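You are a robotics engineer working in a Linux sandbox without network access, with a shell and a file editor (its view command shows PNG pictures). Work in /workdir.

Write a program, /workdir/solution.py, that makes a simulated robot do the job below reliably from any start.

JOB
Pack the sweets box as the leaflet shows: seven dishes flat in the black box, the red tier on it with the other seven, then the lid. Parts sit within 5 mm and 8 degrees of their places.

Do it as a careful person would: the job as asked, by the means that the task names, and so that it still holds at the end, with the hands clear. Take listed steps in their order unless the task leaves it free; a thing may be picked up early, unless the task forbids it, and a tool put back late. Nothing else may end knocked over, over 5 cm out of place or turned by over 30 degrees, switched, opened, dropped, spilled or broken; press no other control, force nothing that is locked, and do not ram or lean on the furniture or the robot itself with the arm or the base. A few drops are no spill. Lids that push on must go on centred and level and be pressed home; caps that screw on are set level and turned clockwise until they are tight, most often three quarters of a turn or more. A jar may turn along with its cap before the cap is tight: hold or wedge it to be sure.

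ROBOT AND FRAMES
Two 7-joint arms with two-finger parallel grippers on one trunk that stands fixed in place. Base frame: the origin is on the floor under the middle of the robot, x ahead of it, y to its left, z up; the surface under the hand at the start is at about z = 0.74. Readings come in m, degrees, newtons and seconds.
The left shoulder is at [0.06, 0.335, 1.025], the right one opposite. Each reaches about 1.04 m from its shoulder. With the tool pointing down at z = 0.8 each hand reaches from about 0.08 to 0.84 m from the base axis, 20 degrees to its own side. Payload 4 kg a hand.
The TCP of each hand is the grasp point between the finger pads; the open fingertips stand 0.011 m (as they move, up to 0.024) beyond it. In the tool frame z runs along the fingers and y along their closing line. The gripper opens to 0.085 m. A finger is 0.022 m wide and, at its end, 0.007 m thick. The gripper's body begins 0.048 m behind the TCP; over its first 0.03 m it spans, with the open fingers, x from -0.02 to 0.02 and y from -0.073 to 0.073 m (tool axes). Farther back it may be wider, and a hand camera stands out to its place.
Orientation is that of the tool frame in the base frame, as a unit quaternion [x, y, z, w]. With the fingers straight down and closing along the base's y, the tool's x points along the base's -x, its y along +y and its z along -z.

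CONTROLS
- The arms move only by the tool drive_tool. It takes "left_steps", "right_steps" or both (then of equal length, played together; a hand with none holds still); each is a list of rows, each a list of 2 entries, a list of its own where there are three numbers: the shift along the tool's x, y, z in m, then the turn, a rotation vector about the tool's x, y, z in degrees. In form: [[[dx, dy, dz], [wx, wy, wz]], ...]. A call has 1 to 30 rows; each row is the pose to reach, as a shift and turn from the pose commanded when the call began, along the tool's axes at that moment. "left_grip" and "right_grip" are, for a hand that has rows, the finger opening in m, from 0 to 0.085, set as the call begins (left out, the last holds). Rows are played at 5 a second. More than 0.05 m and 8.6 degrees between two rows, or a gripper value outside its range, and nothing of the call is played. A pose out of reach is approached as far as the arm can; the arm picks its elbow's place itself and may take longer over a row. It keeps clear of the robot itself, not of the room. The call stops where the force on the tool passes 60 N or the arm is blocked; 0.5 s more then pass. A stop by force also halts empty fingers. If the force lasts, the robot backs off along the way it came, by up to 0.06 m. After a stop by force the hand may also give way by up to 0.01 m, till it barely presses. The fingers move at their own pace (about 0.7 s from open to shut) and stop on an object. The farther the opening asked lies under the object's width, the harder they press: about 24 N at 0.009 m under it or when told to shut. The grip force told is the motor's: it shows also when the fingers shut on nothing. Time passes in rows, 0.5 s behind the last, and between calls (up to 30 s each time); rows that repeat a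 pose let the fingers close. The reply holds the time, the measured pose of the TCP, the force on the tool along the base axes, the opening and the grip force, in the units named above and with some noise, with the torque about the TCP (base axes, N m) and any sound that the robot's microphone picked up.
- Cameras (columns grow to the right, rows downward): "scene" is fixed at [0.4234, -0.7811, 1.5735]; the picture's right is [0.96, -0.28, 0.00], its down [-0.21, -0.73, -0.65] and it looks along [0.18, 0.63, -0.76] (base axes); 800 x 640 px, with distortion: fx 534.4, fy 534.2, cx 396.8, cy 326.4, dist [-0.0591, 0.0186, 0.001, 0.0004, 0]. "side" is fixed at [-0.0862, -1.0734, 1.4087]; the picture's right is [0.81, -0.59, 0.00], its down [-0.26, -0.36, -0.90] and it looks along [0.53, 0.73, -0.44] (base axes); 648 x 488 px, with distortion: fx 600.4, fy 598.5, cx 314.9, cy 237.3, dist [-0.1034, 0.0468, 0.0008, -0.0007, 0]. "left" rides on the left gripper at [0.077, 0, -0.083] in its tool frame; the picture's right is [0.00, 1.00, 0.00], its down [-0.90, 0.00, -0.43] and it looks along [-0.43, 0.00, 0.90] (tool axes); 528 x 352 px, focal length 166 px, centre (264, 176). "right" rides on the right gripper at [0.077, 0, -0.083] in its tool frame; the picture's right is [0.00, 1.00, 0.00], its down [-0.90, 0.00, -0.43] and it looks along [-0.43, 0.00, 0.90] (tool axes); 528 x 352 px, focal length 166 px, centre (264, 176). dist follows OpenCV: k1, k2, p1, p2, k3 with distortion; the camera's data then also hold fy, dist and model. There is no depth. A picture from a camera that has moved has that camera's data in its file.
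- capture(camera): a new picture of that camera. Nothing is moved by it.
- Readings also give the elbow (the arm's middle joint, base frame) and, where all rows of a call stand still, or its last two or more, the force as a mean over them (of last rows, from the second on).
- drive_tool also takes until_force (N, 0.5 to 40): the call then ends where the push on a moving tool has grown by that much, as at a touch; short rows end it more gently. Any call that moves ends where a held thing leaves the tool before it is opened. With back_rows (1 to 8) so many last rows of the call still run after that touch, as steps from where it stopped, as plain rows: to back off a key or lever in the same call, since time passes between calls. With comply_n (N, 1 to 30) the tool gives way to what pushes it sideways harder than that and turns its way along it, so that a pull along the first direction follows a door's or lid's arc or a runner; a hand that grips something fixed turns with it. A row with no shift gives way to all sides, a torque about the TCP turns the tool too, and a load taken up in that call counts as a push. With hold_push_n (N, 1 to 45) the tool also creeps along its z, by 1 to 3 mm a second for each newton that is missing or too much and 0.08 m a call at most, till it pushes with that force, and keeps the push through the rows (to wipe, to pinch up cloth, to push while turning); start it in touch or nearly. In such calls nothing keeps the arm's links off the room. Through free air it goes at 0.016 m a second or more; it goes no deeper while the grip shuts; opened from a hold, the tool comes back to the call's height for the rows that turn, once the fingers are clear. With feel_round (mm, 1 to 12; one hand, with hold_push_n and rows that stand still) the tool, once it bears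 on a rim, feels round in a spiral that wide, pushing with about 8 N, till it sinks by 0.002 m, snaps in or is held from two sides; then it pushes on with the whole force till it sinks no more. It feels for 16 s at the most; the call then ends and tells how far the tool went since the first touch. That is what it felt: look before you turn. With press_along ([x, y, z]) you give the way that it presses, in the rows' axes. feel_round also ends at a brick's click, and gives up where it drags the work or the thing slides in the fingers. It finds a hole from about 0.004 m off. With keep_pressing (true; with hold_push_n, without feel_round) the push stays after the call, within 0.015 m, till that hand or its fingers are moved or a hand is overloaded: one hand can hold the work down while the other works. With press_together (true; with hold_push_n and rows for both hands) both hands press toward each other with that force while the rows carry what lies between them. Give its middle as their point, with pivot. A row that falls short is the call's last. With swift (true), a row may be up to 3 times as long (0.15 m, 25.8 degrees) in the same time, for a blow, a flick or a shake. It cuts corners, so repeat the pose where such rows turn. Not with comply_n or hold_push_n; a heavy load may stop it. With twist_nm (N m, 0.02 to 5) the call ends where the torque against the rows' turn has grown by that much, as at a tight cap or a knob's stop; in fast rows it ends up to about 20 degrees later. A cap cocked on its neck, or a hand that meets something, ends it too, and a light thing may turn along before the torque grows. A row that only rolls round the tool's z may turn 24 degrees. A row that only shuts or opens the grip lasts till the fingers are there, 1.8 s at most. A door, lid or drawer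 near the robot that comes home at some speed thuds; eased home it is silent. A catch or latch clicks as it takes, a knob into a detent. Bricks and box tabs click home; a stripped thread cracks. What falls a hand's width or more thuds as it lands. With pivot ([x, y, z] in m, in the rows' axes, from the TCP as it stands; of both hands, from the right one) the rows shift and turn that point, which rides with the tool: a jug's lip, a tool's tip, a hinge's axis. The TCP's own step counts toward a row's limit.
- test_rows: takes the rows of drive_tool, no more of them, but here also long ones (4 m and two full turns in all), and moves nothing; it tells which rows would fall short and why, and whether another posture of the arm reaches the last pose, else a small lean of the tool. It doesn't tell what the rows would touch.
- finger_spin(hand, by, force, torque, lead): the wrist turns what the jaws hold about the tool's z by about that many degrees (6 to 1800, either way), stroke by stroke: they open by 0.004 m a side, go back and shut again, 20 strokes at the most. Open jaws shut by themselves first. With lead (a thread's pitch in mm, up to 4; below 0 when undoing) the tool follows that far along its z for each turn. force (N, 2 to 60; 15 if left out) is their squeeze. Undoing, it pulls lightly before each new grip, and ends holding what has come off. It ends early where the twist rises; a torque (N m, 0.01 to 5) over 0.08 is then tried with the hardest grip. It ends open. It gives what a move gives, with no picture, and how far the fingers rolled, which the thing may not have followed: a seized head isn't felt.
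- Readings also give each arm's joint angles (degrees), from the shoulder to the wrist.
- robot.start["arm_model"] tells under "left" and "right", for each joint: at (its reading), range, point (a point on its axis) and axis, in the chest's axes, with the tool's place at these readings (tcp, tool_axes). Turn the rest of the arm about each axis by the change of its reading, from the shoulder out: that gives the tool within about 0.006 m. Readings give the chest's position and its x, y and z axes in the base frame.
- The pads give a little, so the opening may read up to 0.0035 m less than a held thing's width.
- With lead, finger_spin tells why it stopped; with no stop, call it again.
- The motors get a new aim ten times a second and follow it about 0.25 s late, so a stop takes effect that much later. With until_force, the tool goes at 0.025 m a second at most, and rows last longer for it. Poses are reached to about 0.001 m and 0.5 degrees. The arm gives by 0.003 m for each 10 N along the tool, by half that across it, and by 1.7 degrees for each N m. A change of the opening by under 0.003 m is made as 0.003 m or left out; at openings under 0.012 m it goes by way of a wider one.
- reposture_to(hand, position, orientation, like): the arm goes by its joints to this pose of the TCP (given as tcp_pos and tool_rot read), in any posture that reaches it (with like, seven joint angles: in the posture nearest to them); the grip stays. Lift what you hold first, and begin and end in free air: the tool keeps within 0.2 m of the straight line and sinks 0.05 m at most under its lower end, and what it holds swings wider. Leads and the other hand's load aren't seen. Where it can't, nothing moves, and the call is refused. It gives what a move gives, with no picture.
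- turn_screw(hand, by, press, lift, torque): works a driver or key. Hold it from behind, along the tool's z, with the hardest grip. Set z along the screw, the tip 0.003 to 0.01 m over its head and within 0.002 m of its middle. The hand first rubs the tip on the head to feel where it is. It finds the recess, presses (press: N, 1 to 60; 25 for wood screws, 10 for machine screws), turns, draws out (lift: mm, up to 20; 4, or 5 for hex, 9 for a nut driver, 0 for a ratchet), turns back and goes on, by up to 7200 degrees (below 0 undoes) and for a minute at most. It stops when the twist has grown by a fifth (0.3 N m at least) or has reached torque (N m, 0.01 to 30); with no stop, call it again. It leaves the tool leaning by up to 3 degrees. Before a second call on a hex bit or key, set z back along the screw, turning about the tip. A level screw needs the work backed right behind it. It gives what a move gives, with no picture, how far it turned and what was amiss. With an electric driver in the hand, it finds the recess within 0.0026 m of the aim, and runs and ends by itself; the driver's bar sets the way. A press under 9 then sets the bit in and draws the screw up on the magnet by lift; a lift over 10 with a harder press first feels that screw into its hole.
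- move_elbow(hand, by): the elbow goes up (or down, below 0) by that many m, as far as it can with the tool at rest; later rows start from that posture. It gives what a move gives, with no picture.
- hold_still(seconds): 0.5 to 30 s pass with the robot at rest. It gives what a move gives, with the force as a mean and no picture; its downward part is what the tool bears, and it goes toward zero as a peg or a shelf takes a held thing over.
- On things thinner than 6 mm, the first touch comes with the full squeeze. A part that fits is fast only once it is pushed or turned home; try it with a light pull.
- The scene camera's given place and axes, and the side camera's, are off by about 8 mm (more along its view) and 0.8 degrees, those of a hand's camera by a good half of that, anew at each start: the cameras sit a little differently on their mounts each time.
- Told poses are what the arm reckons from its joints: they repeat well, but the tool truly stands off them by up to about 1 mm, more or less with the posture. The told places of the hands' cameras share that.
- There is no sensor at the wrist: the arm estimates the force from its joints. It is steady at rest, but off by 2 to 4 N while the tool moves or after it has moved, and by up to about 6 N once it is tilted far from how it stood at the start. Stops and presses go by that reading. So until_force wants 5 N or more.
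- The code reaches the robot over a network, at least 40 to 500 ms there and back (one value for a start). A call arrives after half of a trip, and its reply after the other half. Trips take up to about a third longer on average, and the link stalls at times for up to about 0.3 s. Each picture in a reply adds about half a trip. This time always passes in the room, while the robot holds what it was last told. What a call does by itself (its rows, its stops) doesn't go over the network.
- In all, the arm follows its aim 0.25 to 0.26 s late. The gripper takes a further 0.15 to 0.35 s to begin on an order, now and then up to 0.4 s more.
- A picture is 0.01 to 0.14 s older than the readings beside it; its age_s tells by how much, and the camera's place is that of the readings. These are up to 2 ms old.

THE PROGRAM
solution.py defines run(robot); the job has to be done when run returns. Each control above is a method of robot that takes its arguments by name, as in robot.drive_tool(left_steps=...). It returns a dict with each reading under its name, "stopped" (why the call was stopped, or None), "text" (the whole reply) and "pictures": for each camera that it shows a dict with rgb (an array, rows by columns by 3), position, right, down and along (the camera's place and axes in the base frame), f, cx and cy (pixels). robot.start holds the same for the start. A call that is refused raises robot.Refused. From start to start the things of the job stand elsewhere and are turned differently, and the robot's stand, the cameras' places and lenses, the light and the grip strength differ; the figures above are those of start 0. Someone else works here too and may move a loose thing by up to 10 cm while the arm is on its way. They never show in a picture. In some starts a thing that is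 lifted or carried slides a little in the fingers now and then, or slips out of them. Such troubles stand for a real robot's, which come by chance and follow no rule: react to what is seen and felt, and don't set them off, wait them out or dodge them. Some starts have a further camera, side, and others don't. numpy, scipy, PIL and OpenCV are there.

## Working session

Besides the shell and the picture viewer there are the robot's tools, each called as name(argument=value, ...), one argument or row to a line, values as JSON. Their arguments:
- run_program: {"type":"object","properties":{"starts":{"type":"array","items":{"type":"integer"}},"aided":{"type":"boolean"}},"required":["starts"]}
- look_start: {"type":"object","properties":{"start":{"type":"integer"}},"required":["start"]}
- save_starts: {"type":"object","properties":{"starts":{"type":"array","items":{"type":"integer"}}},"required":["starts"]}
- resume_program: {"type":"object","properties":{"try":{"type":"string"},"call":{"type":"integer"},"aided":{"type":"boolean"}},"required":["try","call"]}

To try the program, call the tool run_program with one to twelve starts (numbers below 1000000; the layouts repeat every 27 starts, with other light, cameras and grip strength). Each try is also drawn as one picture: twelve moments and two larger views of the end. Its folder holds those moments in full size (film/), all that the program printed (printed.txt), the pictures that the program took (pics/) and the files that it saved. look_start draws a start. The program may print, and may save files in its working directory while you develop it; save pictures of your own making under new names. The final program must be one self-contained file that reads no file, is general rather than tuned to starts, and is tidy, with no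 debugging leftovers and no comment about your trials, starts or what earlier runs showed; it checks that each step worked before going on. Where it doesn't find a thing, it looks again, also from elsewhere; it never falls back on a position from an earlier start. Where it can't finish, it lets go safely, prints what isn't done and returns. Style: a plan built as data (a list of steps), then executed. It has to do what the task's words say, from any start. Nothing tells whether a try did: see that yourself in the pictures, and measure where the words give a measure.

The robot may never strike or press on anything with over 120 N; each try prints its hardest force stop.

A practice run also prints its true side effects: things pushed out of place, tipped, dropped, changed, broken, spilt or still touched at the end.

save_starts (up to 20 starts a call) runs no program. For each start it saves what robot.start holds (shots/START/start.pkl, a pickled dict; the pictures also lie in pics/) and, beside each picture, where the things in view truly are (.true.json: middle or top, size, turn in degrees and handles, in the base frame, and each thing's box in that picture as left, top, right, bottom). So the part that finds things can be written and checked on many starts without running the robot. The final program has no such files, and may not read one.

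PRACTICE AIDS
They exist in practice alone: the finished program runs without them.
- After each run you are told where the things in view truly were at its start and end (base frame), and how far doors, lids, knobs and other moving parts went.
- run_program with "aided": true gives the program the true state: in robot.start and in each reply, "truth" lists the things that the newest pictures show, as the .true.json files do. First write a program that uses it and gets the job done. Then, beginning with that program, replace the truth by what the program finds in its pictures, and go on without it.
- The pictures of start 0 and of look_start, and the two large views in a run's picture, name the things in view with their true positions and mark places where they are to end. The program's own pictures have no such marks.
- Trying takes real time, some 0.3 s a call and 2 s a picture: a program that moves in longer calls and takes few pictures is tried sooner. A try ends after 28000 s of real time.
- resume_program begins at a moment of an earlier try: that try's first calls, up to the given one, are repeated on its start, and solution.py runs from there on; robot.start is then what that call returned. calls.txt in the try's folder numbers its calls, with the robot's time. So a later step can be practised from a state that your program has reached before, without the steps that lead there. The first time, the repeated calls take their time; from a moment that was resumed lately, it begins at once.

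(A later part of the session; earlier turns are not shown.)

```bash
cd /workdir && cat dev/p1_model.py
```

```text
"""Pack the sweets box: a tangram of dishes, the red tier, a flower of dishes, the lid.

Every part is found and measured with the hand cameras by fitting the edges of its model to the
pictures. Lengths are in metres, angles in degrees unless a name says otherwise.
"""
import copy
import functools
import itertools
from dataclasses import dataclass, field

import cv2
import numpy as np
from scipy.optimize import least_squares
from scipy.spatial.transform import Rotation

# ---------------------------------------------------------------- rigid motions

UP = np.array([0.0, 0.0, 1.0])


def turn(rotvec):
    """Rotation matrix of a rotation vector in radians."""
    return cv2.Rodrigues(np.asarray(rotvec, float))[0]


def rotvec(rot):
    return Rotation.from_matrix(rot).as_rotvec()


def rot_z(degrees):
    return turn(UP * np.radians(degrees))


def frame(position, rot=np.eye(3)):
    pose = np.eye(4)
    pose[:3, :3], pose[:3, 3] = rot, position
    return pose


def flat(x, y, z, yaw):
    return frame([x, y, z], rot_z(yaw))


def inverse(pose):
    return frame(-pose[:3, :3].T @ pose[:3, 3], pose[:3, :3].T)


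def apply(pose, points):
    return np.asarray(points) @ pose[:3, :3].T + pose[:3, 3]


def shifted(pose, by):
    return frame(pose[:3, 3] + by, pose[:3, :3])


def nudged(pose, step):
    """The pose shifted by step[:3] and turned about its own origin by step[3:] (base axes, radians)."""
    return frame(pose[:3, 3] + step[:3], turn(step[3:]) @ pose[:3, :3])


def yaw_of(pose):
    return np.degrees(np.arctan2(pose[..., 1, 0] - pose[..., 0, 1], pose[..., 0, 0] + pose[..., 1, 1]))


def tilt_of(pose):
    return np.degrees(np.arccos(np.clip(pose[2, 2], -1, 1)))


def wrap(angle, period=360.0):
    return (angle + period / 2) % period - period / 2


def unit(vectors):
    return vectors / np.maximum(np.linalg.norm(vectors, axis=-1, keepdims=True), 1e-12)


# ---------------------------------------------------------------- the parts and the leaflet

TABLE = 0.74
PATTERN = 0.086
DISH_GAP, DISH_HEIGHT, DISH_RIM = 0.001, 0.0275, 0.004
DISH_CHAMFER, KNOB_RADIUS, KNOB_TOP = 0.0032, 0.0079, 0.0436
BOX_HALF, BOX_HEIGHT, BOX_WALL, BOX_RIM, BOX_FLOOR = 0.0915, 0.058, 0.006, 0.0045, 0.006
FOOT = 0.006
LID_TOP, LID_KNOB_RADIUS, LID_KNOB_TOP = 0.0114, 0.0147, 0.0378

HEX_X, HEX_Y = 0.54, 0.54 * np.sqrt(0.75)
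TANGRAM = [("red", [(-1, 1), (0, 0), (1, 1)]),
           ("red", [(-1, -1), (0, 0), (-1, 1)]),
           ("green", [(1, 0), (0, -1), (1, -1)]),
           ("blue", [(-1, -1), (0, -1), (0.5, -0.5), (-0.5, -0.5)]),
           ("yellow", [(1, 1), (0.5, 0.5), (1, 0)]),
           ("white", [(0, 0), (0.5, -0.5), (1, 0), (0.5, 0.5)]),
           ("yellow", [(0.5, -0.5), (0, 0), (-0.5, -0.5)])]
FLOWER = [("purple", [(-1, 1), (-1, 0), (-HEX_X, 0), (-HEX_X / 2, HEX_Y), (-0.5, 1)]),
          ("teal", [(1, 1), (0.5, 1), (HEX_X / 2, HEX_Y), (HEX_X, 0), (1, 0)]),
          ("purple", [(1, -1), (1, 0), (HEX_X, 0), (HEX_X / 2, -HEX_Y), (0.5, -1)]),
          ("teal", [(-1, -1), (-0.5, -1), (-HEX_X / 2, -HEX_Y), (-HEX_X, 0), (-1, 0)]),
          ("pink", [(0.5, 1), (-0.5, 1), (-HEX_X / 2, HEX_Y), (HEX_X / 2, HEX_Y)]),
          ("pink", [(-0.5, -1), (0.5, -1), (HEX_X / 2, -HEX_Y), (-HEX_X / 2, -HEX_Y)]),
          ("orange", [(HEX_X * np.cos(a), HEX_X * np.sin(a)) for a in np.radians(range(0, 360, 60))])]
SYMMETRY = {"blue": 2, "white": 4, "orange": 6, "box": 4, "tier": 4, "lid": 4}

OUTER, INNER, BOTTOM, KNOB = range(4)


def outward(polygon):
    """Outward normals of the sides of an anticlockwise polygon."""
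    sides = unit(np.roll(polygon, -1, 0) - polygon)
    return np.column_stack([sides[:, 1], -sides[:, 0]])


def inset(polygon, by):
    after = outward(polygon)
    before = np.roll(after, 1, 0)
    return polygon - by * (before + after) / (1 + np.sum(before * after, 1, keepdims=True))


def square(half):
    return half * np.array([(-1.0, -1), (1, -1), (1, 1), (-1, 1)])


def circle(radius, corners=16):
    angles = np.arange(corners) * 2 * np.pi / corners
    return radius * np.column_stack([np.cos(angles), np.sin(angles)])


def at_height(points, z):
    return np.column_stack([points, np.full(len(points), z)])


class Solid:
    """An upright convex prism."""

    def __init__(self, polygon, low, high):
        normals = outward(polygon)
        self.normals = np.vstack([at_height(normals, 0), UP, -UP])
        self.offsets = np.r_[np.sum(normals * polygon, 1), high, -low]
        self.polygon, self.low, self.high = polygon, low, high
        self.corners = np.vstack([at_height(polygon, low), at_height(polygon, high)])

    def skin(self, spacing):
        """Points all over the surface."""
        ring = np.vstack([np.linspace(start, end, int(np.linalg.norm(end - start) / spacing) + 1, endpoint=False)
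                          for start, end in zip(self.polygon, np.roll(self.polygon, -1, 0))])
        levels = np.linspace(self.low, self.high, int((self.high - self.low) / spacing) + 2)
        inner = (ring[::2] + self.polygon.mean(0)) / 2
        return np.vstack([at_height(ring, z) for z in levels] + [at_height(inner, z) for z in (self.low, self.high)])

    def depth(self, points):
        """How deep the points lie inside; below zero, about how far outside."""
        return (self.offsets - points @ self.normals.T).min(-1)

    def plan_depth(self, points):
        """The same as seen from above."""
        return (self.offsets[:-2] - points @ self.normals[:-2].T).min(-1)

    def blocks(self, eye, points, margin):
        """Which of the sight lines from the eye to the points pass through the solid grown by the margin."""
        room = self.offsets + margin - self.normals @ eye
        rate = (points - eye) @ self.normals.T
        cut = room / np.where(np.abs(rate) < 1e-12, 1e-12, rate)
        enter = np.where(rate < 0, cut, 0).max(1)
        leave = np.where(rate >= 0, cut, 1).min(1)
        return np.maximum(enter, 0) < np.minimum(leave, 1)


class Shape:
    """The model of one kind of part: convex solids, and points along the edges that show in pictures."""

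    def __init__(self, name, outline, top, handle):
        self.name, self.outline, self.top = name, outline, top
        self.handle, self.opening = handle, handle + 0.013
        self.period = 360.0 / SYMMETRY.get(name, 1)
        self.radius, self.dish = np.linalg.norm(outline, axis=1).max(), name not in ("box", "tier", "lid")
        self.solids = []
        self.points, self.tangents, self.sides = np.zeros((3, 0, 3))
        self.edges = np.zeros(0, int)

    def add_points(self, points, tangent, side, edge):
        count = len(points)
        self.points = np.vstack([self.points, points])
        self.tangents = np.vstack([self.tangents, np.tile(tangent, (count, 1))])
        self.sides = np.vstack([self.sides, np.tile(side, (count, 1))])
        self.edges = np.r_[self.edges, np.full(count, edge)]

    def add_ring(self, polygon, z, edge, spacing, spare):
        """Points round a level polygon; 'sides' are the normals of the upright faces that meet there."""
        for start, end, normal in zip(polygon, np.roll(polygon, -1, 0), outward(polygon)):
            length = np.linalg.norm(end - start)
            count = max(1, int((length - 2 * spare) / spacing))
            along = spare + (np.arange(count) + 0.5) * (length - 2 * spare) / count
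            tangent = (end - start) / length
            side = -normal if edge == INNER else normal
            self.add_points(at_height(start + along[:, None] * tangent, z), [*tangent, 0], [*side, 0], edge)


def dish_shape(name, outline):
    shape = Shape(name, outline, DISH_HEIGHT, 2 * KNOB_RADIUS)
    shape.solids = [Solid(outline, 0, DISH_HEIGHT), Solid(circle(KNOB_RADIUS, 8), DISH_HEIGHT, KNOB_TOP)]
    shape.add_ring(outline, DISH_HEIGHT, OUTER, 0.0025, 0.005)
    shape.add_ring(inset(outline, DISH_RIM), DISH_HEIGHT, INNER, 0.0025, 0.003)
    shape.add_ring(outline, DISH_CHAMFER, BOTTOM, 0.005, 0.005)
    shape.add_ring(circle(KNOB_RADIUS), KNOB_TOP, KNOB, 1, 0)
    return shape


def tray_shape(name, foot):
    top = foot + BOX_HEIGHT
    outer, inner = square(BOX_HALF), square(BOX_HALF - BOX_WALL)
    shape = Shape(name, outer, top, BOX_WALL)
    shape.solids = [Solid(np.array([outer[k - 1], outer[k], inner[k], inner[k - 1]]), foot, top) for k in range(4)]
    shape.solids.append(Solid(outer, foot, foot + BOX_FLOOR))
    shape.add_ring(outer, top, OUTER, 0.004, 0.004)
    shape.add_ring(square(BOX_HALF - BOX_RIM), top, INNER, 0.004, 0.004)
    shape.add_ring(outer, foot + 0.0006, BOTTOM, 0.006, 0.004)
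    return shape


def lid_shape():
    shape = Shape("lid", square(BOX_HALF), LID_TOP, 2 * LID_KNOB_RADIUS)
    shape.solids = [Solid(shape.outline, FOOT, LID_TOP), Solid(circle(LID_KNOB_RADIUS, 8), LID_TOP, LID_KNOB_TOP)]
    shape.add_ring(shape.outline, LID_TOP, OUTER, 0.004, 0.004)
    shape.add_ring(shape.outline, FOOT, BOTTOM, 0.004, 0.004)
    shape.add_ring(circle(LID_KNOB_RADIUS, 24), LID_KNOB_TOP, KNOB, 1, 0)
    return shape


def heading(vector):
    return np.degrees(np.arctan2(vector[1], vector[0]))


def read_pattern(pattern, floor, shapes):
    """The places (kind, pose in the tray) of a pattern's dishes; adds each new kind to the shapes."""
    places = []
    for name, corners in pattern:
        tile = PATTERN * np.array(corners, float)
        middle = tile.mean(0)
        outline = inset(tile, DISH_GAP) - middle
        if name not in shapes:
            shapes[name] = dish_shape(name, outline)
        first = shapes[name].outline
        places.append((name, flat(*middle, floor, heading(outline[1] - outline[0]) - heading(first[1] - first[0]))))
    return places


SHAPES = {"box": tray_shape("box", 0), "tier": tray_shape("tier", FOOT), "lid": lid_shape()}
PLACES = {"box": read_pattern(TANGRAM, BOX_FLOOR, SHAPES), "tier": read_pattern(FLOWER, FOOT + BOX_FLOOR, SHAPES)}


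@dataclass(eq=False)
class Part:
    """A real part: its model, its pose (origin under its middle or its knob) and the tray that bears it.

    While the part is lost it has no pose, and 'last' tells where it was.
    """
    shape: Shape
    pose: np.ndarray = None
    tray: "Part" = None
    last: np.ndarray = None

    @property
    def name(self):
        return self.shape.name

    def solids(self):
        return [(self.pose, solid) for solid in self.shape.solids]

    def lose(self):
        if self.pose is not None:
            self.last, self.pose = self.pose, None

    def turns(self, pose):
        """The poses that look the same as this one for a part of this shape."""
        return [pose @ flat(0, 0, 0, yaw) for yaw in np.arange(0, 359, self.shape.period)]


def all_parts():
    dishes = [name for places in PLACES.values() for name, _ in places]
    return [Part(SHAPES[name]) for name in ["box", "tier", "lid", *dishes]]


# ---------------------------------------------------------------- the gripper

ALONG_X = frame([0, 0, 0], np.array([[0.0, 0, 1], [1, 0, 0], [0, 1, 0]]))
CAMERA_BODY = Solid(np.array([(0.02, -0.046), (0.1, -0.046), (0.1, 0.046), (0.02, 0.046)]), -0.13, -0.072)
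WRIST_BODY = Solid(circle(0.048, 8), -0.2, -0.1)


def fingertip(opening):
    """How far the fingertips stand beyond the TCP."""
    return np.interp(opening, [0.015, 0.035, 0.06, 0.085], [0.0245, 0.0235, 0.019, 0.011])


def gripper_solids(opening):
    """The fingers, their links and the gripper's body, as (pose in the tool frame, solid)."""
    y, z = opening / 2, fingertip(opening)
    sections = [(0.011, [(y, z), (y, z - 0.04), (y + 0.014, z - 0.04), (y + 0.012, z - 0.012), (y + 0.007, z)]),
                (0.0135, [(y, z - 0.04), (y, z - 0.06), (y + 0.035, z - 0.06), (y + 0.035, z - 0.048),
                          (y + 0.016, z - 0.04)]),
                (0.0195, [(y + 0.001, z - 0.052), (0.007, -0.075), (0.022, -0.075), (y + 0.017, z - 0.052)]),
                (0.0135, [(y + 0.018, z - 0.048), (0.03, -0.095), (0.076, -0.095), (0.076, -0.072),
                          (y + 0.035, z - 0.048)])]
    solids = [Solid(np.array([(-0.045, -0.12), (0.045, -0.12), (0.035, -0.052), (-0.035, -0.052)]), -0.022, 0.022)]
    for half, section in sections:
        section = np.array(section)
        solids += [Solid(section, -half, half), Solid((section * [-1, 1])[::-1], -half, half)]
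    return [(ALONG_X, solid) for solid in solids]
```

```bash
cd /workdir && cat dev/p2_vision.py
```

```text
# ---------------------------------------------------------------- seeing

HUES = {"red": 4, "green": 115, "blue": 214, "yellow": 45, "purple": 272, "teal": 176, "pink": 348, "orange": 26,
        "tier": 3, "lid": 3, "gold": 45}
OPPONENT = np.array([[1 / 3, 1 / 3, 1 / 3], [2 / 3, -1 / 3, -1 / 3], [0, 0.577, -0.577]], np.float32)
PROFILE_STEP = 0.5


def ramp(value, low, high):
    return np.clip((value - low) / (high - low), 0, 1)


@dataclass(eq=False)
class Mount:
    """How a hand camera truly sits, against where it is told to be."""
    pose: np.ndarray = field(default_factory=lambda: np.eye(4))
    known: bool = False


class View:
    """A hand camera's picture, as brightness (the table has 1) and two colour channels."""

    def __init__(self, picture, mount, tool, opening):
        rgb = picture["rgb"].astype(np.float32)
        high, low = rgb.max(2), rgb.min(2)
        grey = (high - low < 0.25 * high) & (low > 70)
        white = np.median(rgb[grey], 0) if grey.sum() > 2000 else np.full(3, 160, np.float32)
        self.image = (rgb / white) @ OPPONENT.T
        u, _, vt = np.linalg.svd(np.column_stack([picture["right"], picture["down"], picture["along"]]))
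        self.told = frame(picture["position"], u @ vt)
        self.focal, self.centre = picture["f"], np.array([picture["cx"], picture["cy"]]) - 0.5
        self.mount, self.slack = mount, np.zeros(6)
        self.tool, self.fingers = tool, gripper_solids(opening)

    def moved(self, tool):
        """This view as it would be from another tool pose, to tell what could be seen from there."""
        view = copy.copy(self)
        view.tool, view.told = tool, tool @ inverse(self.tool) @ self.told
        return view

    @property
    def pose(self):
        return nudged(self.told @ self.mount.pose, self.slack)

    @property
    def middle(self):
        """The point of the table round which the picture shows most."""
        return (self.hit(self.centre, TABLE) + self.pose[:3, 3]) / 2

    def project(self, points):
        """Pixels and depths of points."""
        local = apply(inverse(self.pose), points)
        depth = np.maximum(local[..., 2], 1e-3)
        return self.focal * local[..., :2] / depth[..., None] + self.centre, depth

    def hit(self, pixel, z):
        """The point at this height that a pixel shows."""
        pose = self.pose
        ray = pose[:3, :3] @ np.r_[(pixel - self.centre) / self.focal, 1]
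        return pose[:3, 3] + ray * (z - pose[2, 3]) / ray[2]

    def shows(self, points, others=(), border=4):
        """Which points lie in the picture, hidden neither by the gripper nor by the other solids."""
        pixels, depth = self.project(points)
        seen = (depth > 0.02) & np.all((pixels > border) & (pixels < np.array(self.image.shape[1::-1]) - 1 - border), 1)
        eye = self.pose[:3, 3]
        gripper = [(self.tool @ pose, solid) for pose, solid in self.fingers]
        for solids, margin in ((gripper, 0.002 if self.mount.known else 0.006), (others, 0.0005)):
            for pose, solid in solids:
                back = inverse(pose)
                seen[seen] = ~solid.blocks(apply(back, eye), apply(back, points[seen]), margin)
        return seen

    def sample(self, pixels):
        pixels = pixels.astype(np.float32)
        return cv2.remap(self.image, pixels[..., 0], pixels[..., 1], cv2.INTER_CUBIC, borderMode=cv2.BORDER_REPLICATE)


def likeness(colour, pixels):
    """From 0 to 1, how well the pixels could show a surface of that colour."""
    light, chroma = pixels[..., 0], np.hypot(pixels[..., 1], pixels[..., 2])
    if colour == "box":
        return ramp(light, 0.95, 0.65) * ramp(chroma, 0.16, 0.08)
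    if colour == "white":
        return ramp(light, 0.6, 0.9) * ramp(chroma, 0.14, 0.07)
    hue = np.degrees(np.arctan2(pixels[..., 2], pixels[..., 1]))
    return ramp(np.abs(wrap(hue - HUES[colour])), 26, 12) * ramp(chroma, 0.03, 0.1)


def edge_sense(colour, edge, facing, change):
    """From 0 to 1, whether the picture changes the way it does at this edge of a part.

    change holds the three channels of the unit change toward the part's surface; facing tells where the edge's
    upright face is turned to the camera.
    """
    brighter = change[0]
    if colour == "box":
        sense = -brighter if edge == BOTTOM else np.where(facing, brighter, -brighter if edge == OUTER else 1)
    else:
        sense = -brighter if edge == BOTTOM else brighter
        if colour != "white":
            hue = np.float32(np.radians(HUES[colour]))
            sense = np.maximum(sense, change[1] * np.cos(hue) + change[2] * np.sin(hue))
    return ramp(sense, -0.05, 0.25)


def strength(size):
    return size ** 2 / (size ** 2 + 0.035 ** 2)


class Evidence:
    """The edges that one picture shows near the visible model points of a part."""

    def __init__(self, view, part, others, reach):
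        shape, pose, camera = part.shape, part.pose, view.pose
        points = apply(pose, shape.points)
        rays = unit(camera[:3, 3] - points)
        sides, up = shape.sides @ pose[:3, :3].T, pose[:3, 2]
        slant = np.sum(rays * sides, 1)
        pixels, depth = view.project(points)
        across = unit(np.cross(shape.tangents @ pose[:3, :3].T, rays))
        across *= np.sign(np.sum(across * np.where((shape.edges == BOTTOM)[:, None], up, -sides), 1))[:, None]
        local = across @ camera[:3, :3]
        normals = unit(local[:, :2])
        gains = across * (view.focal / depth / np.maximum(np.linalg.norm(local[:, :2], axis=1), 1e-6))[:, None]
        wall = np.abs(gains @ up) * (shape.top - shape.points[:, 2].min())
        clear = np.where(slant > 0, wall > 3, shape.edges != BOTTOM) | (shape.edges == INNER) | (shape.edges == KNOB)
        black_on_black = (part.name == "box") & (shape.edges == OUTER) & (slant > 0)
        keep = np.flatnonzero(clear & ~black_on_black & (rays @ up > 0.2))
        lifted = points[keep] + 0.002 * rays[keep] + 0.001 * (sides[keep] + up)
        keep = keep[view.shows(lifted, others)]
        self.view, self.part, self.index = view, part, keep
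        self.pixels, self.normals, self.gains, self.facing = pixels[keep], normals[keep], gains[keep], slant[keep] > 0
        self.steps = np.arange(-reach, reach + 1e-6, PROFILE_STEP)
        self.peaks = np.zeros((3, len(keep), len(self.steps)))
        if len(keep):
            self.find_peaks()

    def find_peaks(self):
        """Along each point's normal: where the colour changes fastest, how like the edge sought, and the contrast."""
        pad = 5
        steps = self.steps[0] + PROFILE_STEP * np.arange(-pad, len(self.steps) + pad)
        line = self.pixels[:, None] + steps[None, :, None] * self.normals[:, None]
        aside = self.normals[:, None, ::-1] * [1, -1]
        colours = sum(self.view.sample(line + k * aside) for k in (-1.2, 0, 1.2)) / 3

        def ahead(by):
            return colours[:, pad - 1 + by:colours.shape[1] - pad + 1 + by]

        slope = (ahead(1) - ahead(-1)) * 0.4 + (ahead(2) - ahead(-2)) * 0.3
        size, fit = np.linalg.norm(slope, axis=-1) + 1e-6, np.zeros(slope.shape[:2])
        name, edges = self.part.name, self.part.shape.edges[self.index]
        for edge in np.unique(edges):
            rows = edges == edge
            colour = "gold" if (name, edge) == ("lid", KNOB) else name
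            fit[rows] = (edge_sense(colour, edge, self.facing[rows, None], np.moveaxis(slope[rows], -1, 0) / size[rows])
                         * (0.2 + 0.8 * likeness(colour, ahead(3)[rows])))
        before, here, after = size[:, :-2], size[:, 1:-1], size[:, 2:]
        top = (here >= before) & (here > after)
        exact = 0.5 * (before - after) / np.minimum(before - 2 * here + after, -1e-9)
        self.peaks[0] = self.steps + PROFILE_STEP * np.clip(exact, -0.5, 0.5)
        self.peaks[1] = top * fit[:, 1:-1] * strength(here)
        inside, outside = ahead(3)[:, 1:-1, 0], ahead(-3)[:, 1:-1, 0]
        self.peaks[2] = (inside - outside) / (np.abs(inside + outside) + 0.02)

    def points(self):
        return apply(self.part.pose, self.part.shape.points[self.index])

    def match(self, width):
        """For each point: how far (pixels) the likeliest edge lies from it now, the match's weight and its contrast."""
        moved = np.sum((self.view.project(self.points())[0] - self.pixels) * self.normals, 1)
        misses = self.peaks[0] - moved[:, None]
        weights = self.peaks[1] * np.exp(-0.5 * (misses / width) ** 2)
        best = weights.argmax(1)[:, None]
        return [np.take_along_axis(table, best, 1)[:, 0] for table in (misses, weights, self.peaks[2])]

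    def jacobian(self, pivot):
        """Pixels along the normals for a shift of the part and for its turn about the pivot."""
        return np.hstack([self.gains, np.cross(self.points() - pivot, self.gains)])

    def rate(self, trials, width):
        """The summed edge strength that the points would meet after each trial step of the part."""
        spread = np.exp(-0.5 * ((self.steps[:, None] - self.steps) / width) ** 2)
        table = np.pad((self.peaks[1][:, :, None] * spread).max(1), ((0, 0), (1, 1))).astype(np.float32)
        moved = trials.astype(np.float32) @ self.jacobian(self.part.pose[:3, 3]).T.astype(np.float32)
        cells = np.clip(np.rint((moved - self.steps[0]) / PROFILE_STEP + 1), 0, table.shape[1] - 1).astype(np.int32)
        return table[np.arange(len(table)), cells].sum(1)


def obstacles(parts, but=None):
    return [solid for part in parts if part is not but and part.pose is not None for solid in part.solids()]


def spread(shift, height, lean, yaw):
    """How far a pose may be off along and about the base axes: a matrix of standard deviations, from mm and degrees."""
    return np.diag(np.r_[np.array([shift, shift, height]) / 1000, np.radians([lean, lean, yaw])])


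def spread_about(pivot, origin, shifts, turns):
    """The same for a pose at the origin that is off along and about the axes of another frame."""
    rot = pivot[:3, :3]
    lever = np.cross(rot.T, origin - pivot[:3, 3]).T
    return np.block([[rot, lever], [0 * rot, rot]]) * np.r_[np.array(shifts) / 1000, np.radians(turns)]


RESTING, ARM_SLACK, MOUNT_SPREAD = spread(50, 0.4, 0.1, 50), spread(0.6, 0.4, 0.08, 0.06), spread(6, 12, 0.7, 0.7)
EDGE_NOISE, BLEED = np.array([0.7, 0.7, 1.5, 0.9]), 0.5
DRAWS = np.random.default_rng(0).standard_normal((12000, 6))


def difference(pose, reference):
    return np.r_[pose[:3, 3] - reference[:3, 3], rotvec(pose[:3, :3] @ reference[:3, :3].T)]


def search(views, part, others, shift, angle):
    """Slide and turn the part on its support, within these bounds, to where its edges meet the most edges."""
    for _ in range(2):
        step = max(shift / 9, 0.0004)
        shifts = np.arange(-shift, shift + 1e-9, step)
        angles = np.radians(angle) * np.linspace(-1, 1, 2 * int(min(10, 1 + np.radians(angle) * part.shape.radius / step)) + 1)
        trials = np.zeros((len(shifts) ** 2 * len(angles), 6))
        trials[:, [0, 1, 5]] = list(itertools.product(shifts, shifts, angles))
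        rates = -1e-3 * np.linalg.norm(trials, axis=1)
        for view in views:
            scale = view.focal / max(view.project(part.pose[:3, 3] + UP * part.shape.top)[1], 0.08)
            reach = min(40.0, np.ceil(3 + scale * (1.4 * shift + np.radians(angle) * part.shape.radius)))
            evidence = Evidence(view, part, others, reach)
            if len(evidence.index):
                rates = rates + evidence.rate(trials, max(0.7, 0.6 * step * scale))
        part.pose = nudged(part.pose, trials[rates.argmax()])
        shift, angle = min(shift, 2.5 * step), min(angle, max(2.0, angle / 3))
        if shift < 0.002:
            break


def explore(views, part, others, expected, prior):
    """Try poses all over the prior's spread, then ever nearer to the best of them."""
    for scale in (1, 0.4, 0.15):
        trials = scale * DRAWS @ prior.T
        rates = -0.3 * np.sum(np.linalg.solve(prior, (difference(part.pose, expected) + trials).T) ** 2, 0)
        for view in views:
            evidence = Evidence(view, part, others, np.ceil(3 + 24 * scale))
            if len(evidence.index):
                rates += evidence.rate(trials, 0.6 + scale)
        part.pose = nudged(part.pose, trials[rates.argmax()])


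def adjust(views, priors, parts, mounts=(), widths=(1.5, 0.8)):
    """Least-squares fit of poses to the pictures' edges; returns each fitted part's fit.

    priors maps each part to be fitted to (expected pose, its spread); the other parts only hide edges.
    The mounts given are fitted too, and so is the width by which bright faces bleed into dark ones.
    """
    blocks = [*priors, *mounts, *(views if len(views) > 1 else [])]
    column = {block: slice(6 * k, 6 * k + 6) for k, block in enumerate(blocks)}
    size, last = 6 * len(blocks) + 1, slice(-1, None)
    for width in widths:
        found = [Evidence(view, part, obstacles(parts, part), 2 + 2 * np.ceil(width))
                 for view in views for part in priors]
        found = [evidence for evidence in found if len(evidence.index)]
        for _ in range(4):
            normal, pull = np.zeros((size, size)), np.zeros(size)
            normal[-1, -1] = BLEED ** -2
            for block in blocks:
                if block in priors:
                    off, root = difference(block.pose, priors[block][0]), priors[block][1]
                elif block in mounts:
                    off, root = difference(block.pose, np.eye(4)), MOUNT_SPREAD
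                else:
                    off, root = block.slack, ARM_SLACK
                normal[column[block], column[block]] = firmness = np.linalg.inv(root @ root.T)
                pull[column[block]] = -firmness @ off
            for evidence in found:
                misses, weights, contrasts = evidence.match(width)
                view = evidence.view
                by_camera = -evidence.jacobian(view.pose[:3, 3])
                terms = [(evidence.part, evidence.jacobian(evidence.part.pose[:3, 3])), (view, by_camera),
                         (view.mount, by_camera @ np.kron(np.eye(2), view.told[:3, :3]))]
                terms = [(column[block], jacobian) for block, jacobian in terms if block in column]
                terms.append((last, contrasts[:, None]))
                for rows, first in terms:
                    weighted = first.T * weights / EDGE_NOISE[evidence.part.shape.edges[evidence.index]] ** 2
                    pull[rows] += weighted @ misses
                    for columns, second in terms:
                        normal[rows, columns] += weighted @ second
            step = np.linalg.solve(normal, pull)
            for block in blocks:
                if isinstance(block, View):
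                    block.slack = block.slack + step[column[block]]
                else:
                    block.pose = nudged(block.pose, step[column[block]])
    sigmas = np.sqrt(np.diag(np.linalg.inv(normal)))
    return {part: Fit(sum(evidence.match(1.0)[1].sum() for evidence in found if evidence.part is part),
                      sum(len(evidence.index) for evidence in found if evidence.part is part), sigmas[column[part]])
            for part in priors}


@dataclass
class Fit:
    weight: float
    count: int
    sigmas: np.ndarray

    @property
    def share(self):
        return self.weight / max(self.count, 25)

    @property
    def sharp(self):
        """Whether the edges run enough ways to fix the part's place."""
        return self.sigmas[:2].max() < 0.0008


class Overhead:
    """A picture laid onto a level plane, with how its colours change in each direction."""
    CELL, TURNS, MARGIN = 0.002, 24, 68

    def __init__(self, view, around, within, z):
        self.cells = int(2 * within / self.CELL)
        self.corner = np.asarray(around[:2]) - within
        steps = self.CELL * np.arange(-self.MARGIN, self.cells + self.MARGIN)
        x, y = np.meshgrid(self.corner[0] + steps, self.corner[1] + steps, indexing="ij")
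        points = np.dstack([x, y, np.full_like(x, z)])
        self.image = view.sample(np.clip(view.project(points)[0], -10, 2000))
        coarse = points[2::4, 2::4]
        shown = view.shows(coarse.reshape(-1, 3)).reshape(coarse.shape[:2]).astype(np.float32)
        self.shown = cv2.resize(shown, x.shape)
        to_camera = (view.pose[:3, 3] - points)[..., :2].astype(np.float32)
        slopes = [cv2.Sobel(self.image, cv2.CV_32F, dx, 1 - dx, scale=1 / 8) for dx in (0, 1)]
        steepest = sum(np.einsum("ijk,ijk->ij", slope, slope) for slope in slopes) + 1e-9
        self.directions = []
        for angle in np.arange(self.TURNS) * 2 * np.pi / self.TURNS:
            side = np.array([np.cos(angle), np.sin(angle)], np.float32)
            slope = -side[0] * slopes[0] - side[1] * slopes[1]
            size = np.sqrt(np.einsum("ijk,ijk->ij", slope, slope)) + 1e-6
            sharp = strength(size) * (size ** 2 / steepest) ** 2 * self.shown
            self.directions.append((side, to_camera @ side > 0, cv2.split(slope / size[..., None]), sharp))

    def responses(self, colour, edge):
        """For each direction of an edge's upright face: how much each cell looks like that edge."""
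        like, unseen = 0.15 + 0.85 * likeness(colour, self.image), 0.2 * (1 - self.shown)
        maps = []
        for side, facing, change, sharp in self.directions:
            inside = cv2.warpAffine(like, np.float32([[1, 0, side[1]], [0, 1, side[0]]]), like.shape)
            response = edge_sense(colour, edge, facing, change) * inside * sharp
            maps.append((response * facing if edge == BOTTOM else response) + unseen)
        return maps


def propose(overhead, shape, base, count):
    """The likeliest poses of a level part that stands at the base height; overhead(z) gives the picture at a height."""
    rims = {"box": [OUTER], "tier": [OUTER], "lid": [OUTER]}.get(shape.name, [OUTER, INNER])
    plane = overhead(base + shape.top)
    maps = dict.fromkeys(rims, plane.responses(shape.name, OUTER))
    if shape.name in PLACES:
        maps[BOTTOM] = overhead(base + shape.points[:, 2].min()).responses(shape.name, BOTTOM)
    chosen = np.flatnonzero(np.isin(shape.edges, list(maps)))
    chosen = chosen[::max(1, len(chosen) // 50)]
    best, best_yaw = np.zeros((2, plane.cells, plane.cells), np.float32)
    for yaw in np.arange(0, shape.period, min(6, np.degrees(0.004 / shape.radius))):
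        rot = rot_z(yaw)
        cells = np.rint(shape.points[chosen] @ rot.T / plane.CELL).astype(int) + plane.MARGIN
        sides = shape.sides[chosen] @ rot.T
        turns = np.rint(np.arctan2(sides[:, 1], sides[:, 0]) / (2 * np.pi) * plane.TURNS).astype(int) % plane.TURNS
        total = np.zeros_like(best)
        for edge, direction, (i, j, _) in zip(shape.edges[chosen], turns, cells):
            total += maps[edge][direction][i:i + plane.cells, j:j + plane.cells]
        best_yaw[total > best] = yaw
        np.maximum(best, total, out=best)
    poses = []
    while len(poses) < count and best.max() > 0.26 * len(chosen):
        i, j = np.unravel_index(best.argmax(), best.shape)
        poses.append(flat(*(plane.corner + plane.CELL * np.array([i, j])), base, best_yaw[i, j]))
        best[max(0, i - 6):i + 7, max(0, j - 6):j + 7] = 0
    return poses
```

```bash
cd /workdir && cat dev/p3_arm.py dev/p4_scene.py
```

```text
# ---------------------------------------------------------------- the arms

FLIP = frame([0, 0, 0], np.diag([1.0, -1, -1]))
LONGEST_REACH, WIDEST_ROLL = 0.722, 142
PARKING, ELBOW_UP = (0.32, 0.52, 1.05, 0, 0), [-35, 2, 0, 104, 0, 75, 0]


class Trouble(Exception):
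    """Something did not go as planned; the step looks again and starts over."""


def aimed(position, yaw, tilt):
    """A tool pose: the camera's side has this heading, and the fingers lean that way by the tilt."""
    return frame(position, rot_z(yaw) @ turn([0, -np.radians(tilt), 0])) @ FLIP


def glide(start, goal, spin, shares):
    """Poses between two upright ones, turning about the vertical by the amount nearest to the spin."""
    leans = [rotvec(pose[:3, :3] @ rot_z(-yaw_of(pose))) for pose in (start, goal)]
    spin += wrap(yaw_of(goal) - yaw_of(start) - spin)
    return [frame(start[:3, 3] + share * (goal - start)[:3, 3],
                  turn(leans[0] + share * (leans[1] - leans[0])) @ rot_z(yaw_of(start) + share * spin))
            for share in shares]


class Arm:
    """One arm with its gripper and camera."""

    def __init__(self, robot, name):
        self.robot, self.name, self.mount, self.view = robot, name, Mount(), None
        model = robot.start["arm_model"][name]
        joints = np.array(model["point"])[[1, 3, 5]]
        self.shoulder = robot.start["chest position"] + joints[0] @ np.array(robot.start["chest axes"])
        self.upper, self.fore, self.hand = np.linalg.norm(np.diff([*joints, model["tcp"]], axis=0), axis=1)
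        self.side = np.sign(self.shoulder[1])
        self.roll_sign = -np.sign(np.dot(model["axis"][6], model["tool_axes"][2]))
        self.read(robot.start)
        self.aim = self.pose

    def read(self, reply):
        rot = Rotation.from_quat(reply[f"{self.name}_tool_rot"]).as_matrix()
        self.pose = frame(reply[f"{self.name}_tcp_pos"], rot)
        self.width = reply[f"{self.name}_width"]
        self.joints = reply[f"{self.name}_joint angles"]
        return reply["stopped"]

    def look(self):
        picture = self.robot.capture(camera=self.name)["pictures"][self.name]
        self.view = View(picture, self.mount, self.pose, self.width)
        return self.view

    def wrist(self, tools):
        """The wrist's place from the shoulder, the arm's heading, and the hand's roll against that heading."""
        wrist = tools[..., :3, 3] - self.hand * tools[..., :3, 2] - self.shoulder
        bearing = np.degrees(np.arctan2(wrist[..., 1], wrist[..., 0]))
        return wrist, bearing, wrap(yaw_of(tools @ FLIP) - bearing)

    def strain(self, tools):
        """How awkward each tool pose is for this arm with its elbow up; infinite where it is out of reach."""
        wrist, bearing, roll = self.wrist(tools)
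        length, level = np.linalg.norm(wrist, axis=-1), np.linalg.norm(wrist[..., :2], axis=-1)
        droop = np.arccos(np.clip((length ** 2 + self.fore ** 2 - self.upper ** 2) / (2 * length * self.fore), -1, 1))
        pitch = np.arctan2(wrist[..., 2], level) - droop
        along = np.sum(wrist[..., :2] * tools[..., :2, 2], -1) / level
        bend = np.degrees(np.arccos(np.clip(np.cos(pitch) * along + np.sin(pitch) * tools[..., 2, 2], -1, 1)))
        able = ((length < LONGEST_REACH) & (level > 0.27) & (np.abs(roll) < WIDEST_ROLL) & (bend > 25) & (bend < 107)
                & (self.side * bearing > -62))
        strain = (np.maximum(length - 0.66, 0) / 0.045) ** 2 + (roll / 130) ** 4 + (np.maximum(45 - bend, 0) / 15) ** 2
        return np.where(able, strain, np.inf)

    def station(self, x, y, z, roll, tilt):
        """A tool pose on this arm's own side, its heading counted from the arm's."""
        position = np.array([x, self.side * y, z])
        return aimed(position, heading(position - self.shoulder) + self.side * roll, tilt)

    def play(self, poses, **options):
        """Drive through the poses; returns why the arm stopped, if it did.

        Rows count from the pose last commanded. The aim keeps track of it and is drawn toward the readings.
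        """
        for first in range(0, len(poses), 30):
            steps = [inverse(self.aim) @ pose for pose in poses[first:first + 30]]
            rows = [[step[:3, 3].tolist(), np.degrees(rotvec(step[:3, :3])).tolist()] for step in steps]
            stopped = self.read(self.robot.drive_tool(**{f"{self.name}_steps": rows}, **options))
            if stopped:
                self.aim = self.pose
                return stopped
            self.aim = self.aim @ frame(rows[-1][0], turn(np.radians(rows[-1][1])))
        self.aim = nudged(self.aim, 0.25 * difference(self.pose, self.aim))
        return None

    def route(self, goal, grasp, pace):
        """Tool poses to the goal that keep a thing held with this grasp level and the wrist within its range."""
        _, bearing, roll = self.wrist(np.array([self.aim, goal]))
        told = self.roll_sign * self.joints[6]
        spin = bearing[1] + roll[1] - bearing[0] - (told + wrap(roll[0] - told))
        lean = np.degrees(np.linalg.norm(goal[:3, 2] - self.aim[:3, 2]))
        rows = max(np.linalg.norm((goal - self.aim)[:3, 3]) / pace, np.hypot(spin, lean) / 7.5)
        shares = np.linspace(0, 1, int(1.3 * rows) + 3)[1:]
        shares -= 0.3 * np.sin(2 * np.pi * shares) / (2 * np.pi)
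        back = inverse(grasp)
        return [pose @ grasp for pose in glide(self.aim @ back, goal @ back, spin, shares)]

    def go(self, goal, grasp=FLIP, pace=0.042, opening=None):
        """Move through free air."""
        options = {} if opening is None else {f"{self.name}_grip": opening}
        stopped = self.play([*self.route(goal, grasp, pace), goal], **options)
        if stopped or np.linalg.norm((goal - self.pose)[:3, 3]) > 0.008:
            raise Trouble(f"the {self.name} arm did not arrive: {stopped or 'it fell short'}")

    def rise(self, z, pace=0.03):
        if self.aim[2, 3] < z - 0.002:
            self.go(shifted(self.aim, UP * (z - self.aim[2, 3])), pace=pace)

    def creep(self, goal, force):
        """Move slowly in a straight line until the push grows by the force; returns whether it did."""
        way = difference(goal, self.aim)
        shares = np.linspace(0, 1, int(np.linalg.norm(way[:3]) / 0.004) + 2)[1:]
        return bool(self.play([nudged(self.aim, share * way) for share in shares], until_force=force))

    def grip(self, opening):
        self.play([self.aim], **{f"{self.name}_grip": opening})

    def holds(self, part):
        return abs(self.width - part.shape.handle) < 0.004

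    def park(self):
        """Go aside, into a posture with the elbow up."""
        self.rise(TABLE + 0.25)
        goal = self.station(*PARKING)
        try:
            stopped = self.read(self.robot.reposture_to(
                hand=self.name, position=goal[:3, 3].tolist(),
                orientation=Rotation.from_matrix(goal[:3, :3]).as_quat().tolist(), like=ELBOW_UP))
            self.aim = self.pose if stopped else goal
        except self.robot.Refused:
            self.go(goal)


# ---------------------------------------------------------------- finding the parts

@dataclass
class Sighting:
    part: Part
    fit: Fit
    view: View

    @property
    def merit(self):
        return self.fit.weight - 0.5 * self.fit.count


def sightings(view, shapes, base, around, within, others=()):
    """Everything in one picture that looks like one of these shapes standing at the base height."""
    found, overhead = [], functools.cache(lambda z: Overhead(view, around, within, z))
    for shape in shapes:
        for pose in propose(overhead, shape, base, 4):
            part = Part(shape, pose)
            search([view], part, obstacles(others), 0.003, 4)
            prior = RESTING if view.mount.known else spread(50, 5, 0.5, 50)
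            fit = adjust([view], {part: (part.pose, prior)}, [part, *others], widths=(2, 1))[part]
            if fit.share > 0.48 and fit.count >= 0.2 * len(shape.points):
                found.append(Sighting(part, fit, view))
    return found


def alike(first, second, distance, angle):
    """Whether two parts are of one kind and stand at about the same place."""
    return (first.shape is second.shape and np.linalg.norm((first.pose - second.pose)[:3, 3]) < distance
            and abs(wrap(yaw_of(first.pose) - yaw_of(second.pose), first.shape.period)) < angle)


def rough_in(mount, seen):
    """Set the camera's mount so that sightings of the same part agree, and put them on the table accordingly."""
    pixels = [one.view.project(apply(one.part.pose, UP * one.part.shape.top))[0] for one in seen]
    pairs = np.array([(a, b) for a, b in itertools.combinations(range(len(seen)), 2)
                      if seen[a].view is not seen[b].view and alike(seen[a].part, seen[b].part, 0.04, 4)], int)

    def places(step):
        mount.pose = nudged(np.eye(4), MOUNT_SPREAD @ step)
        return np.array([one.view.hit(pixel, TABLE + one.part.shape.top)[:2] for one, pixel in zip(seen, pixels)])

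    def misses(step):
        return np.r_[np.diff(places(step)[pairs], axis=1).ravel() / 0.002, step]

    step = np.zeros(6)
    for loss in ("soft_l1", "cauchy") if len(pairs) else ():
        step = least_squares(misses, step, loss=loss).x
    for one, place in zip(seen, places(step)):
        one.part.pose = flat(*place, TABLE, yaw_of(one.part.pose))


def overlap(first, second):
    """How deep two parts would stand in one another."""
    depths = [0]
    for one, other in ((first, second), (second, first)):
        pose = inverse(one.pose) @ other.pose
        depths += [solid.plan_depth(apply(pose, other.shape.points)).max() for solid in one.shape.solids
                   if min(solid.high, pose[2, 3] + other.shape.top) - max(solid.low, pose[2, 3]) > 0.004]
    return max(depths)


def has_room(part, others):
    return all(overlap(part, other) < 0.006 and not alike(part, other, 0.02, 360) for other in others)


def weigh(views, seen, others):
    """Fit each distinct sighting to all the pictures."""
    weighed = []
    for one in sorted(seen, key=lambda one: -one.merit):
        if has_room(one.part, others) and not any(alike(one.part, done.part, 0.006, 5) for done in weighed):
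            part = Part(one.part.shape, one.part.pose)
            search(views, part, obstacles(others), 0.003, 3)
            fit = adjust(views, {part: (part.pose, RESTING)}, [part, *others])[part]
            weighed.append(Sighting(part, fit, one.view))
    return weighed


def choose(seen, wanted, others, least=0.56):
    """Give the wanted parts the poses of the best sightings that leave room for one another and for the others."""
    chosen = []
    for one in sorted(seen, key=lambda one: -one.merit * (1 if one.part.shape.dish else 2)):
        part = next((part for part in wanted if part.shape is one.part.shape and part.pose is None), None)
        taken = [other for other in (*wanted, *others) if other.pose is not None]
        if part and one.fit.share > least and has_room(one.part, taken):
            part.pose = one.part.pose
            chosen.append(part)
    return chosen


def calibrate(mount, views):
    """Work out how the camera sits from pictures all round the parts; returns the parts that they show.

    The plainest sightings give a first mount, with which the other parts are then sought.
    """
    parts, found = all_parts(), []
    for first in (True, False):
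        shapes = [shape for shape in SHAPES.values() if any(part.shape is shape and part.pose is None for part in parts)]
        seen = [one for view in views for one in sightings(view, shapes, TABLE, view.middle, 0.24, found)]
        if first:
            seen = [one for one in seen if one.fit.share > 0.73 and one.fit.count > 0.35 * len(one.part.shape.points)]
            rough_in(mount, seen)
            mount.known = True
        found += choose(weigh(views, seen, found), parts, [], 0.45 if first else 0.56)
        priors = {part: (flat(*part.pose[:2, 3], TABLE, yaw_of(part.pose)), RESTING) for part in found}
        fits = adjust(views, priors, found, [mount], (3, 2, 1.2, 0.8) if first else (1.2, 0.8))
        for part in found:
            part.pose = part.pose if fits[part].share > 0.56 else None
        found = [part for part in found if part.pose is not None]
    return [Sighting(part, fits[part], None) for part in found]


KNOB_PLAY = [([1.5, 0.5, 0.4], [0.3, 0.4, 4]), ([3, 0.6, 3], [1.2, 4, 4])]
WALL_PLAY = [([1.5, 0.5, 0.4], [2, 0.4, 0.3]), ([3, 0.6, 3], [2.5, 4, 0.5])]


class Scene:
    """Where all the parts are, kept up to date from each new picture."""

    def __init__(self):
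        self.parts = all_parts()
        self.box, self.tier, self.lid = self.parts[:3]
        self.held = None

    def known(self, but=None):
        return [part for part in self.parts if part.pose is not None and part is not but]

    def covered(self, part):
        """Whether a part belongs to a tray that has been closed."""
        tray = part.tray if part.shape.dish else part
        return tray is not None and any(other.tray is tray for other in (self.tier, self.lid))

    def rest(self, part):
        """The level pose in which the part would rest where it is: on the table, in a tray or on one."""
        z = TABLE
        for tray in (self.box, self.tier):
            if tray.pose is not None and tray is not part and tray is not self.held and part is not self.box:
                local = apply(inverse(tray.pose), part.pose[:3, 3])
                if np.abs(local[:2]).max() < BOX_HALF - BOX_WALL and local[2] > -0.005:
                    above = BOX_FLOOR - BOX_HEIGHT if part.shape.dish else -FOOT
                    z = max(z, self.rest(tray)[2, 3] + tray.shape.top + above)
        return flat(*part.pose[:2, 3], z, yaw_of(part.pose))

    def resting(self, part):
        """Whether all corners of the part are down on what bears it."""
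        heights = apply(part.pose, at_height(part.shape.outline, 0))[:, 2] - self.rest(part)[2, 3]
        return heights.max() < (0.005 if part.shape.dish else 0.0035)

    def bring_along(self, part, before):
        """Move the rest of a stack the way that one of its trays has moved."""
        def root(one):
            return root(one.tray) if one.tray else one

        if not part.shape.dish:
            change = flat(*part.pose[:2, 3], 0, yaw_of(part.pose)) @ inverse(flat(*before[:2, 3], 0, yaw_of(before)))
            for other in self.known(part):
                if root(other) is root(part):
                    other.pose = change @ other.pose

    def track(self, view, part):
        """Measure a standing part anew; returns the fit if the picture shows the part.

        The part counts as moved only where another pose fits clearly better than the old one.
        """
        before, level = part.pose, self.resting(part)
        expected, height, lean = (self.rest(part), 0.6, 0.2) if level else (before, 3, 3)
        part.pose = expected
        prior = spread(1.2, height, lean, np.degrees(0.0012 / part.shape.radius))
        trials = [(adjust([view], {part: (expected, prior)}, self.parts)[part], part.pose)]
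        if trials[0][0].share < 0.85:
            part.pose = expected
            search([view], part, obstacles(self.parts, part), 0.008, 5)
            trials.append((adjust([view], {part: (expected, spread(4, height, lean, 4))}, self.parts)[part], part.pose))
        if max(fit.share for fit, _ in trials) < 0.62 and level and not (part.shape.dish and part.tray):
            trials += self.moved(view, part, expected)

        def credit(trial):
            return trial[0].share - 0.12 * ramp(np.linalg.norm((trial[1] - expected)[:3, 3]), 0.002, 0.004)

        fit, part.pose = max([trials[0], *(trial for trial in trials if trial[0].sharp)], key=credit)
        if fit.share < 0.45:
            part.pose = before
            return None
        self.bring_along(part, before)
        return fit

    def moved(self, view, part, expected):
        """Fits and poses of free places near the expected one where the picture shows a part of this kind."""
        others = [other for other in self.known(part) if not self.covered(other) and other.tray is not part]
        seen = sightings(view, [part.shape], expected[2, 3], expected[:3, 3], 0.125, others)
        return [(one.fit, nearest(part.turns(one.part.pose), expected)) for one in seen
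                if one.fit.share > 0.6 and one.merit > 8 and has_room(one.part, others)]

    def observe(self, view):
        """Measure all standing parts that the picture shows well; returns their fits."""
        fits = {}
        for part in self.known(self.held):
            if not self.covered(part) and np.linalg.norm((part.pose - view.pose)[:2, 3]) < 0.1 + part.shape.radius:
                if len(Evidence(view, part, obstacles(self.parts, part), 1).index) > max(30, 0.15 * len(part.shape.points)):
                    fits[part] = self.track(view, part)
        return {part: fit for part, fit in fits.items() if fit}

    def gauge(self, views, part, expected, likely, possible):
        """Measure a part that is likely to be near the expected pose but may be farther off; returns the fit."""
        trials = []
        for prior, credit in ((likely, 1.1), (possible, 1.0)):
            part.pose = expected
            explore(views, part, obstacles(self.parts, part), expected, prior)
            fit = adjust(views, {part: (expected, prior)}, self.parts)[part]
            trials.append((credit * fit.share, fit, part.pose))
        print('      gauge', *['%.2f %d %s' % (f.share, f.count, show(p, expected)) for _, f, p in trials])  # DBG
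        _, fit, part.pose = max(trials, key=lambda trial: trial[0])
        if fit.share < 0.42:
            part.pose = expected
            return None
        return fit

    def gauge_held(self, view):
        """Measure how the held part sits between the pads, which let it slide and turn only in some ways."""
        part, up = self.held, self.held.pose[:3, 2]
        along = unit(np.cross(view.tool[:3, 1], up))
        pads = frame(apply(view.tool, 0.015 * UP), np.column_stack([along, np.cross(up, along), up]))
        priors = [spread_about(pads, part.pose[:3, 3], *play) for play in (WALL_PLAY if part.name in PLACES else KNOB_PLAY)]
        self.gauge([view], part, part.pose, *priors)

    def recover(self, view):
        """Seek the lost parts in a picture: on the table, in the open trays and at the height where they were."""
        self.observe(view)
        lost = [part for part in self.parts if part.pose is None]
        seen = sightings(view, {part.shape for part in lost}, TABLE, view.middle, 0.24, self.known())
        for tray in (self.box, self.tier):
            if tray.pose is not None and not self.covered(tray):
                floor = self.rest(tray)[2, 3] + tray.shape.top + BOX_FLOOR - BOX_HEIGHT
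                seen += sightings(view, {part.shape for part in lost if part.shape.dish}, floor, tray.pose[:3, 3],
                                  BOX_HALF, self.known())
        for part in choose([one for one in seen if one.merit > 12], lost, self.known()):
            if part.last is not None:
                part.pose = nearest(part.turns(part.pose), part.last)
                self.bring_along(part, part.last)


def nearest(poses, reference):
    """The pose that is turned least against the reference."""
    return min(poses, key=lambda pose: abs(wrap(yaw_of(pose) - yaw_of(reference))))
```

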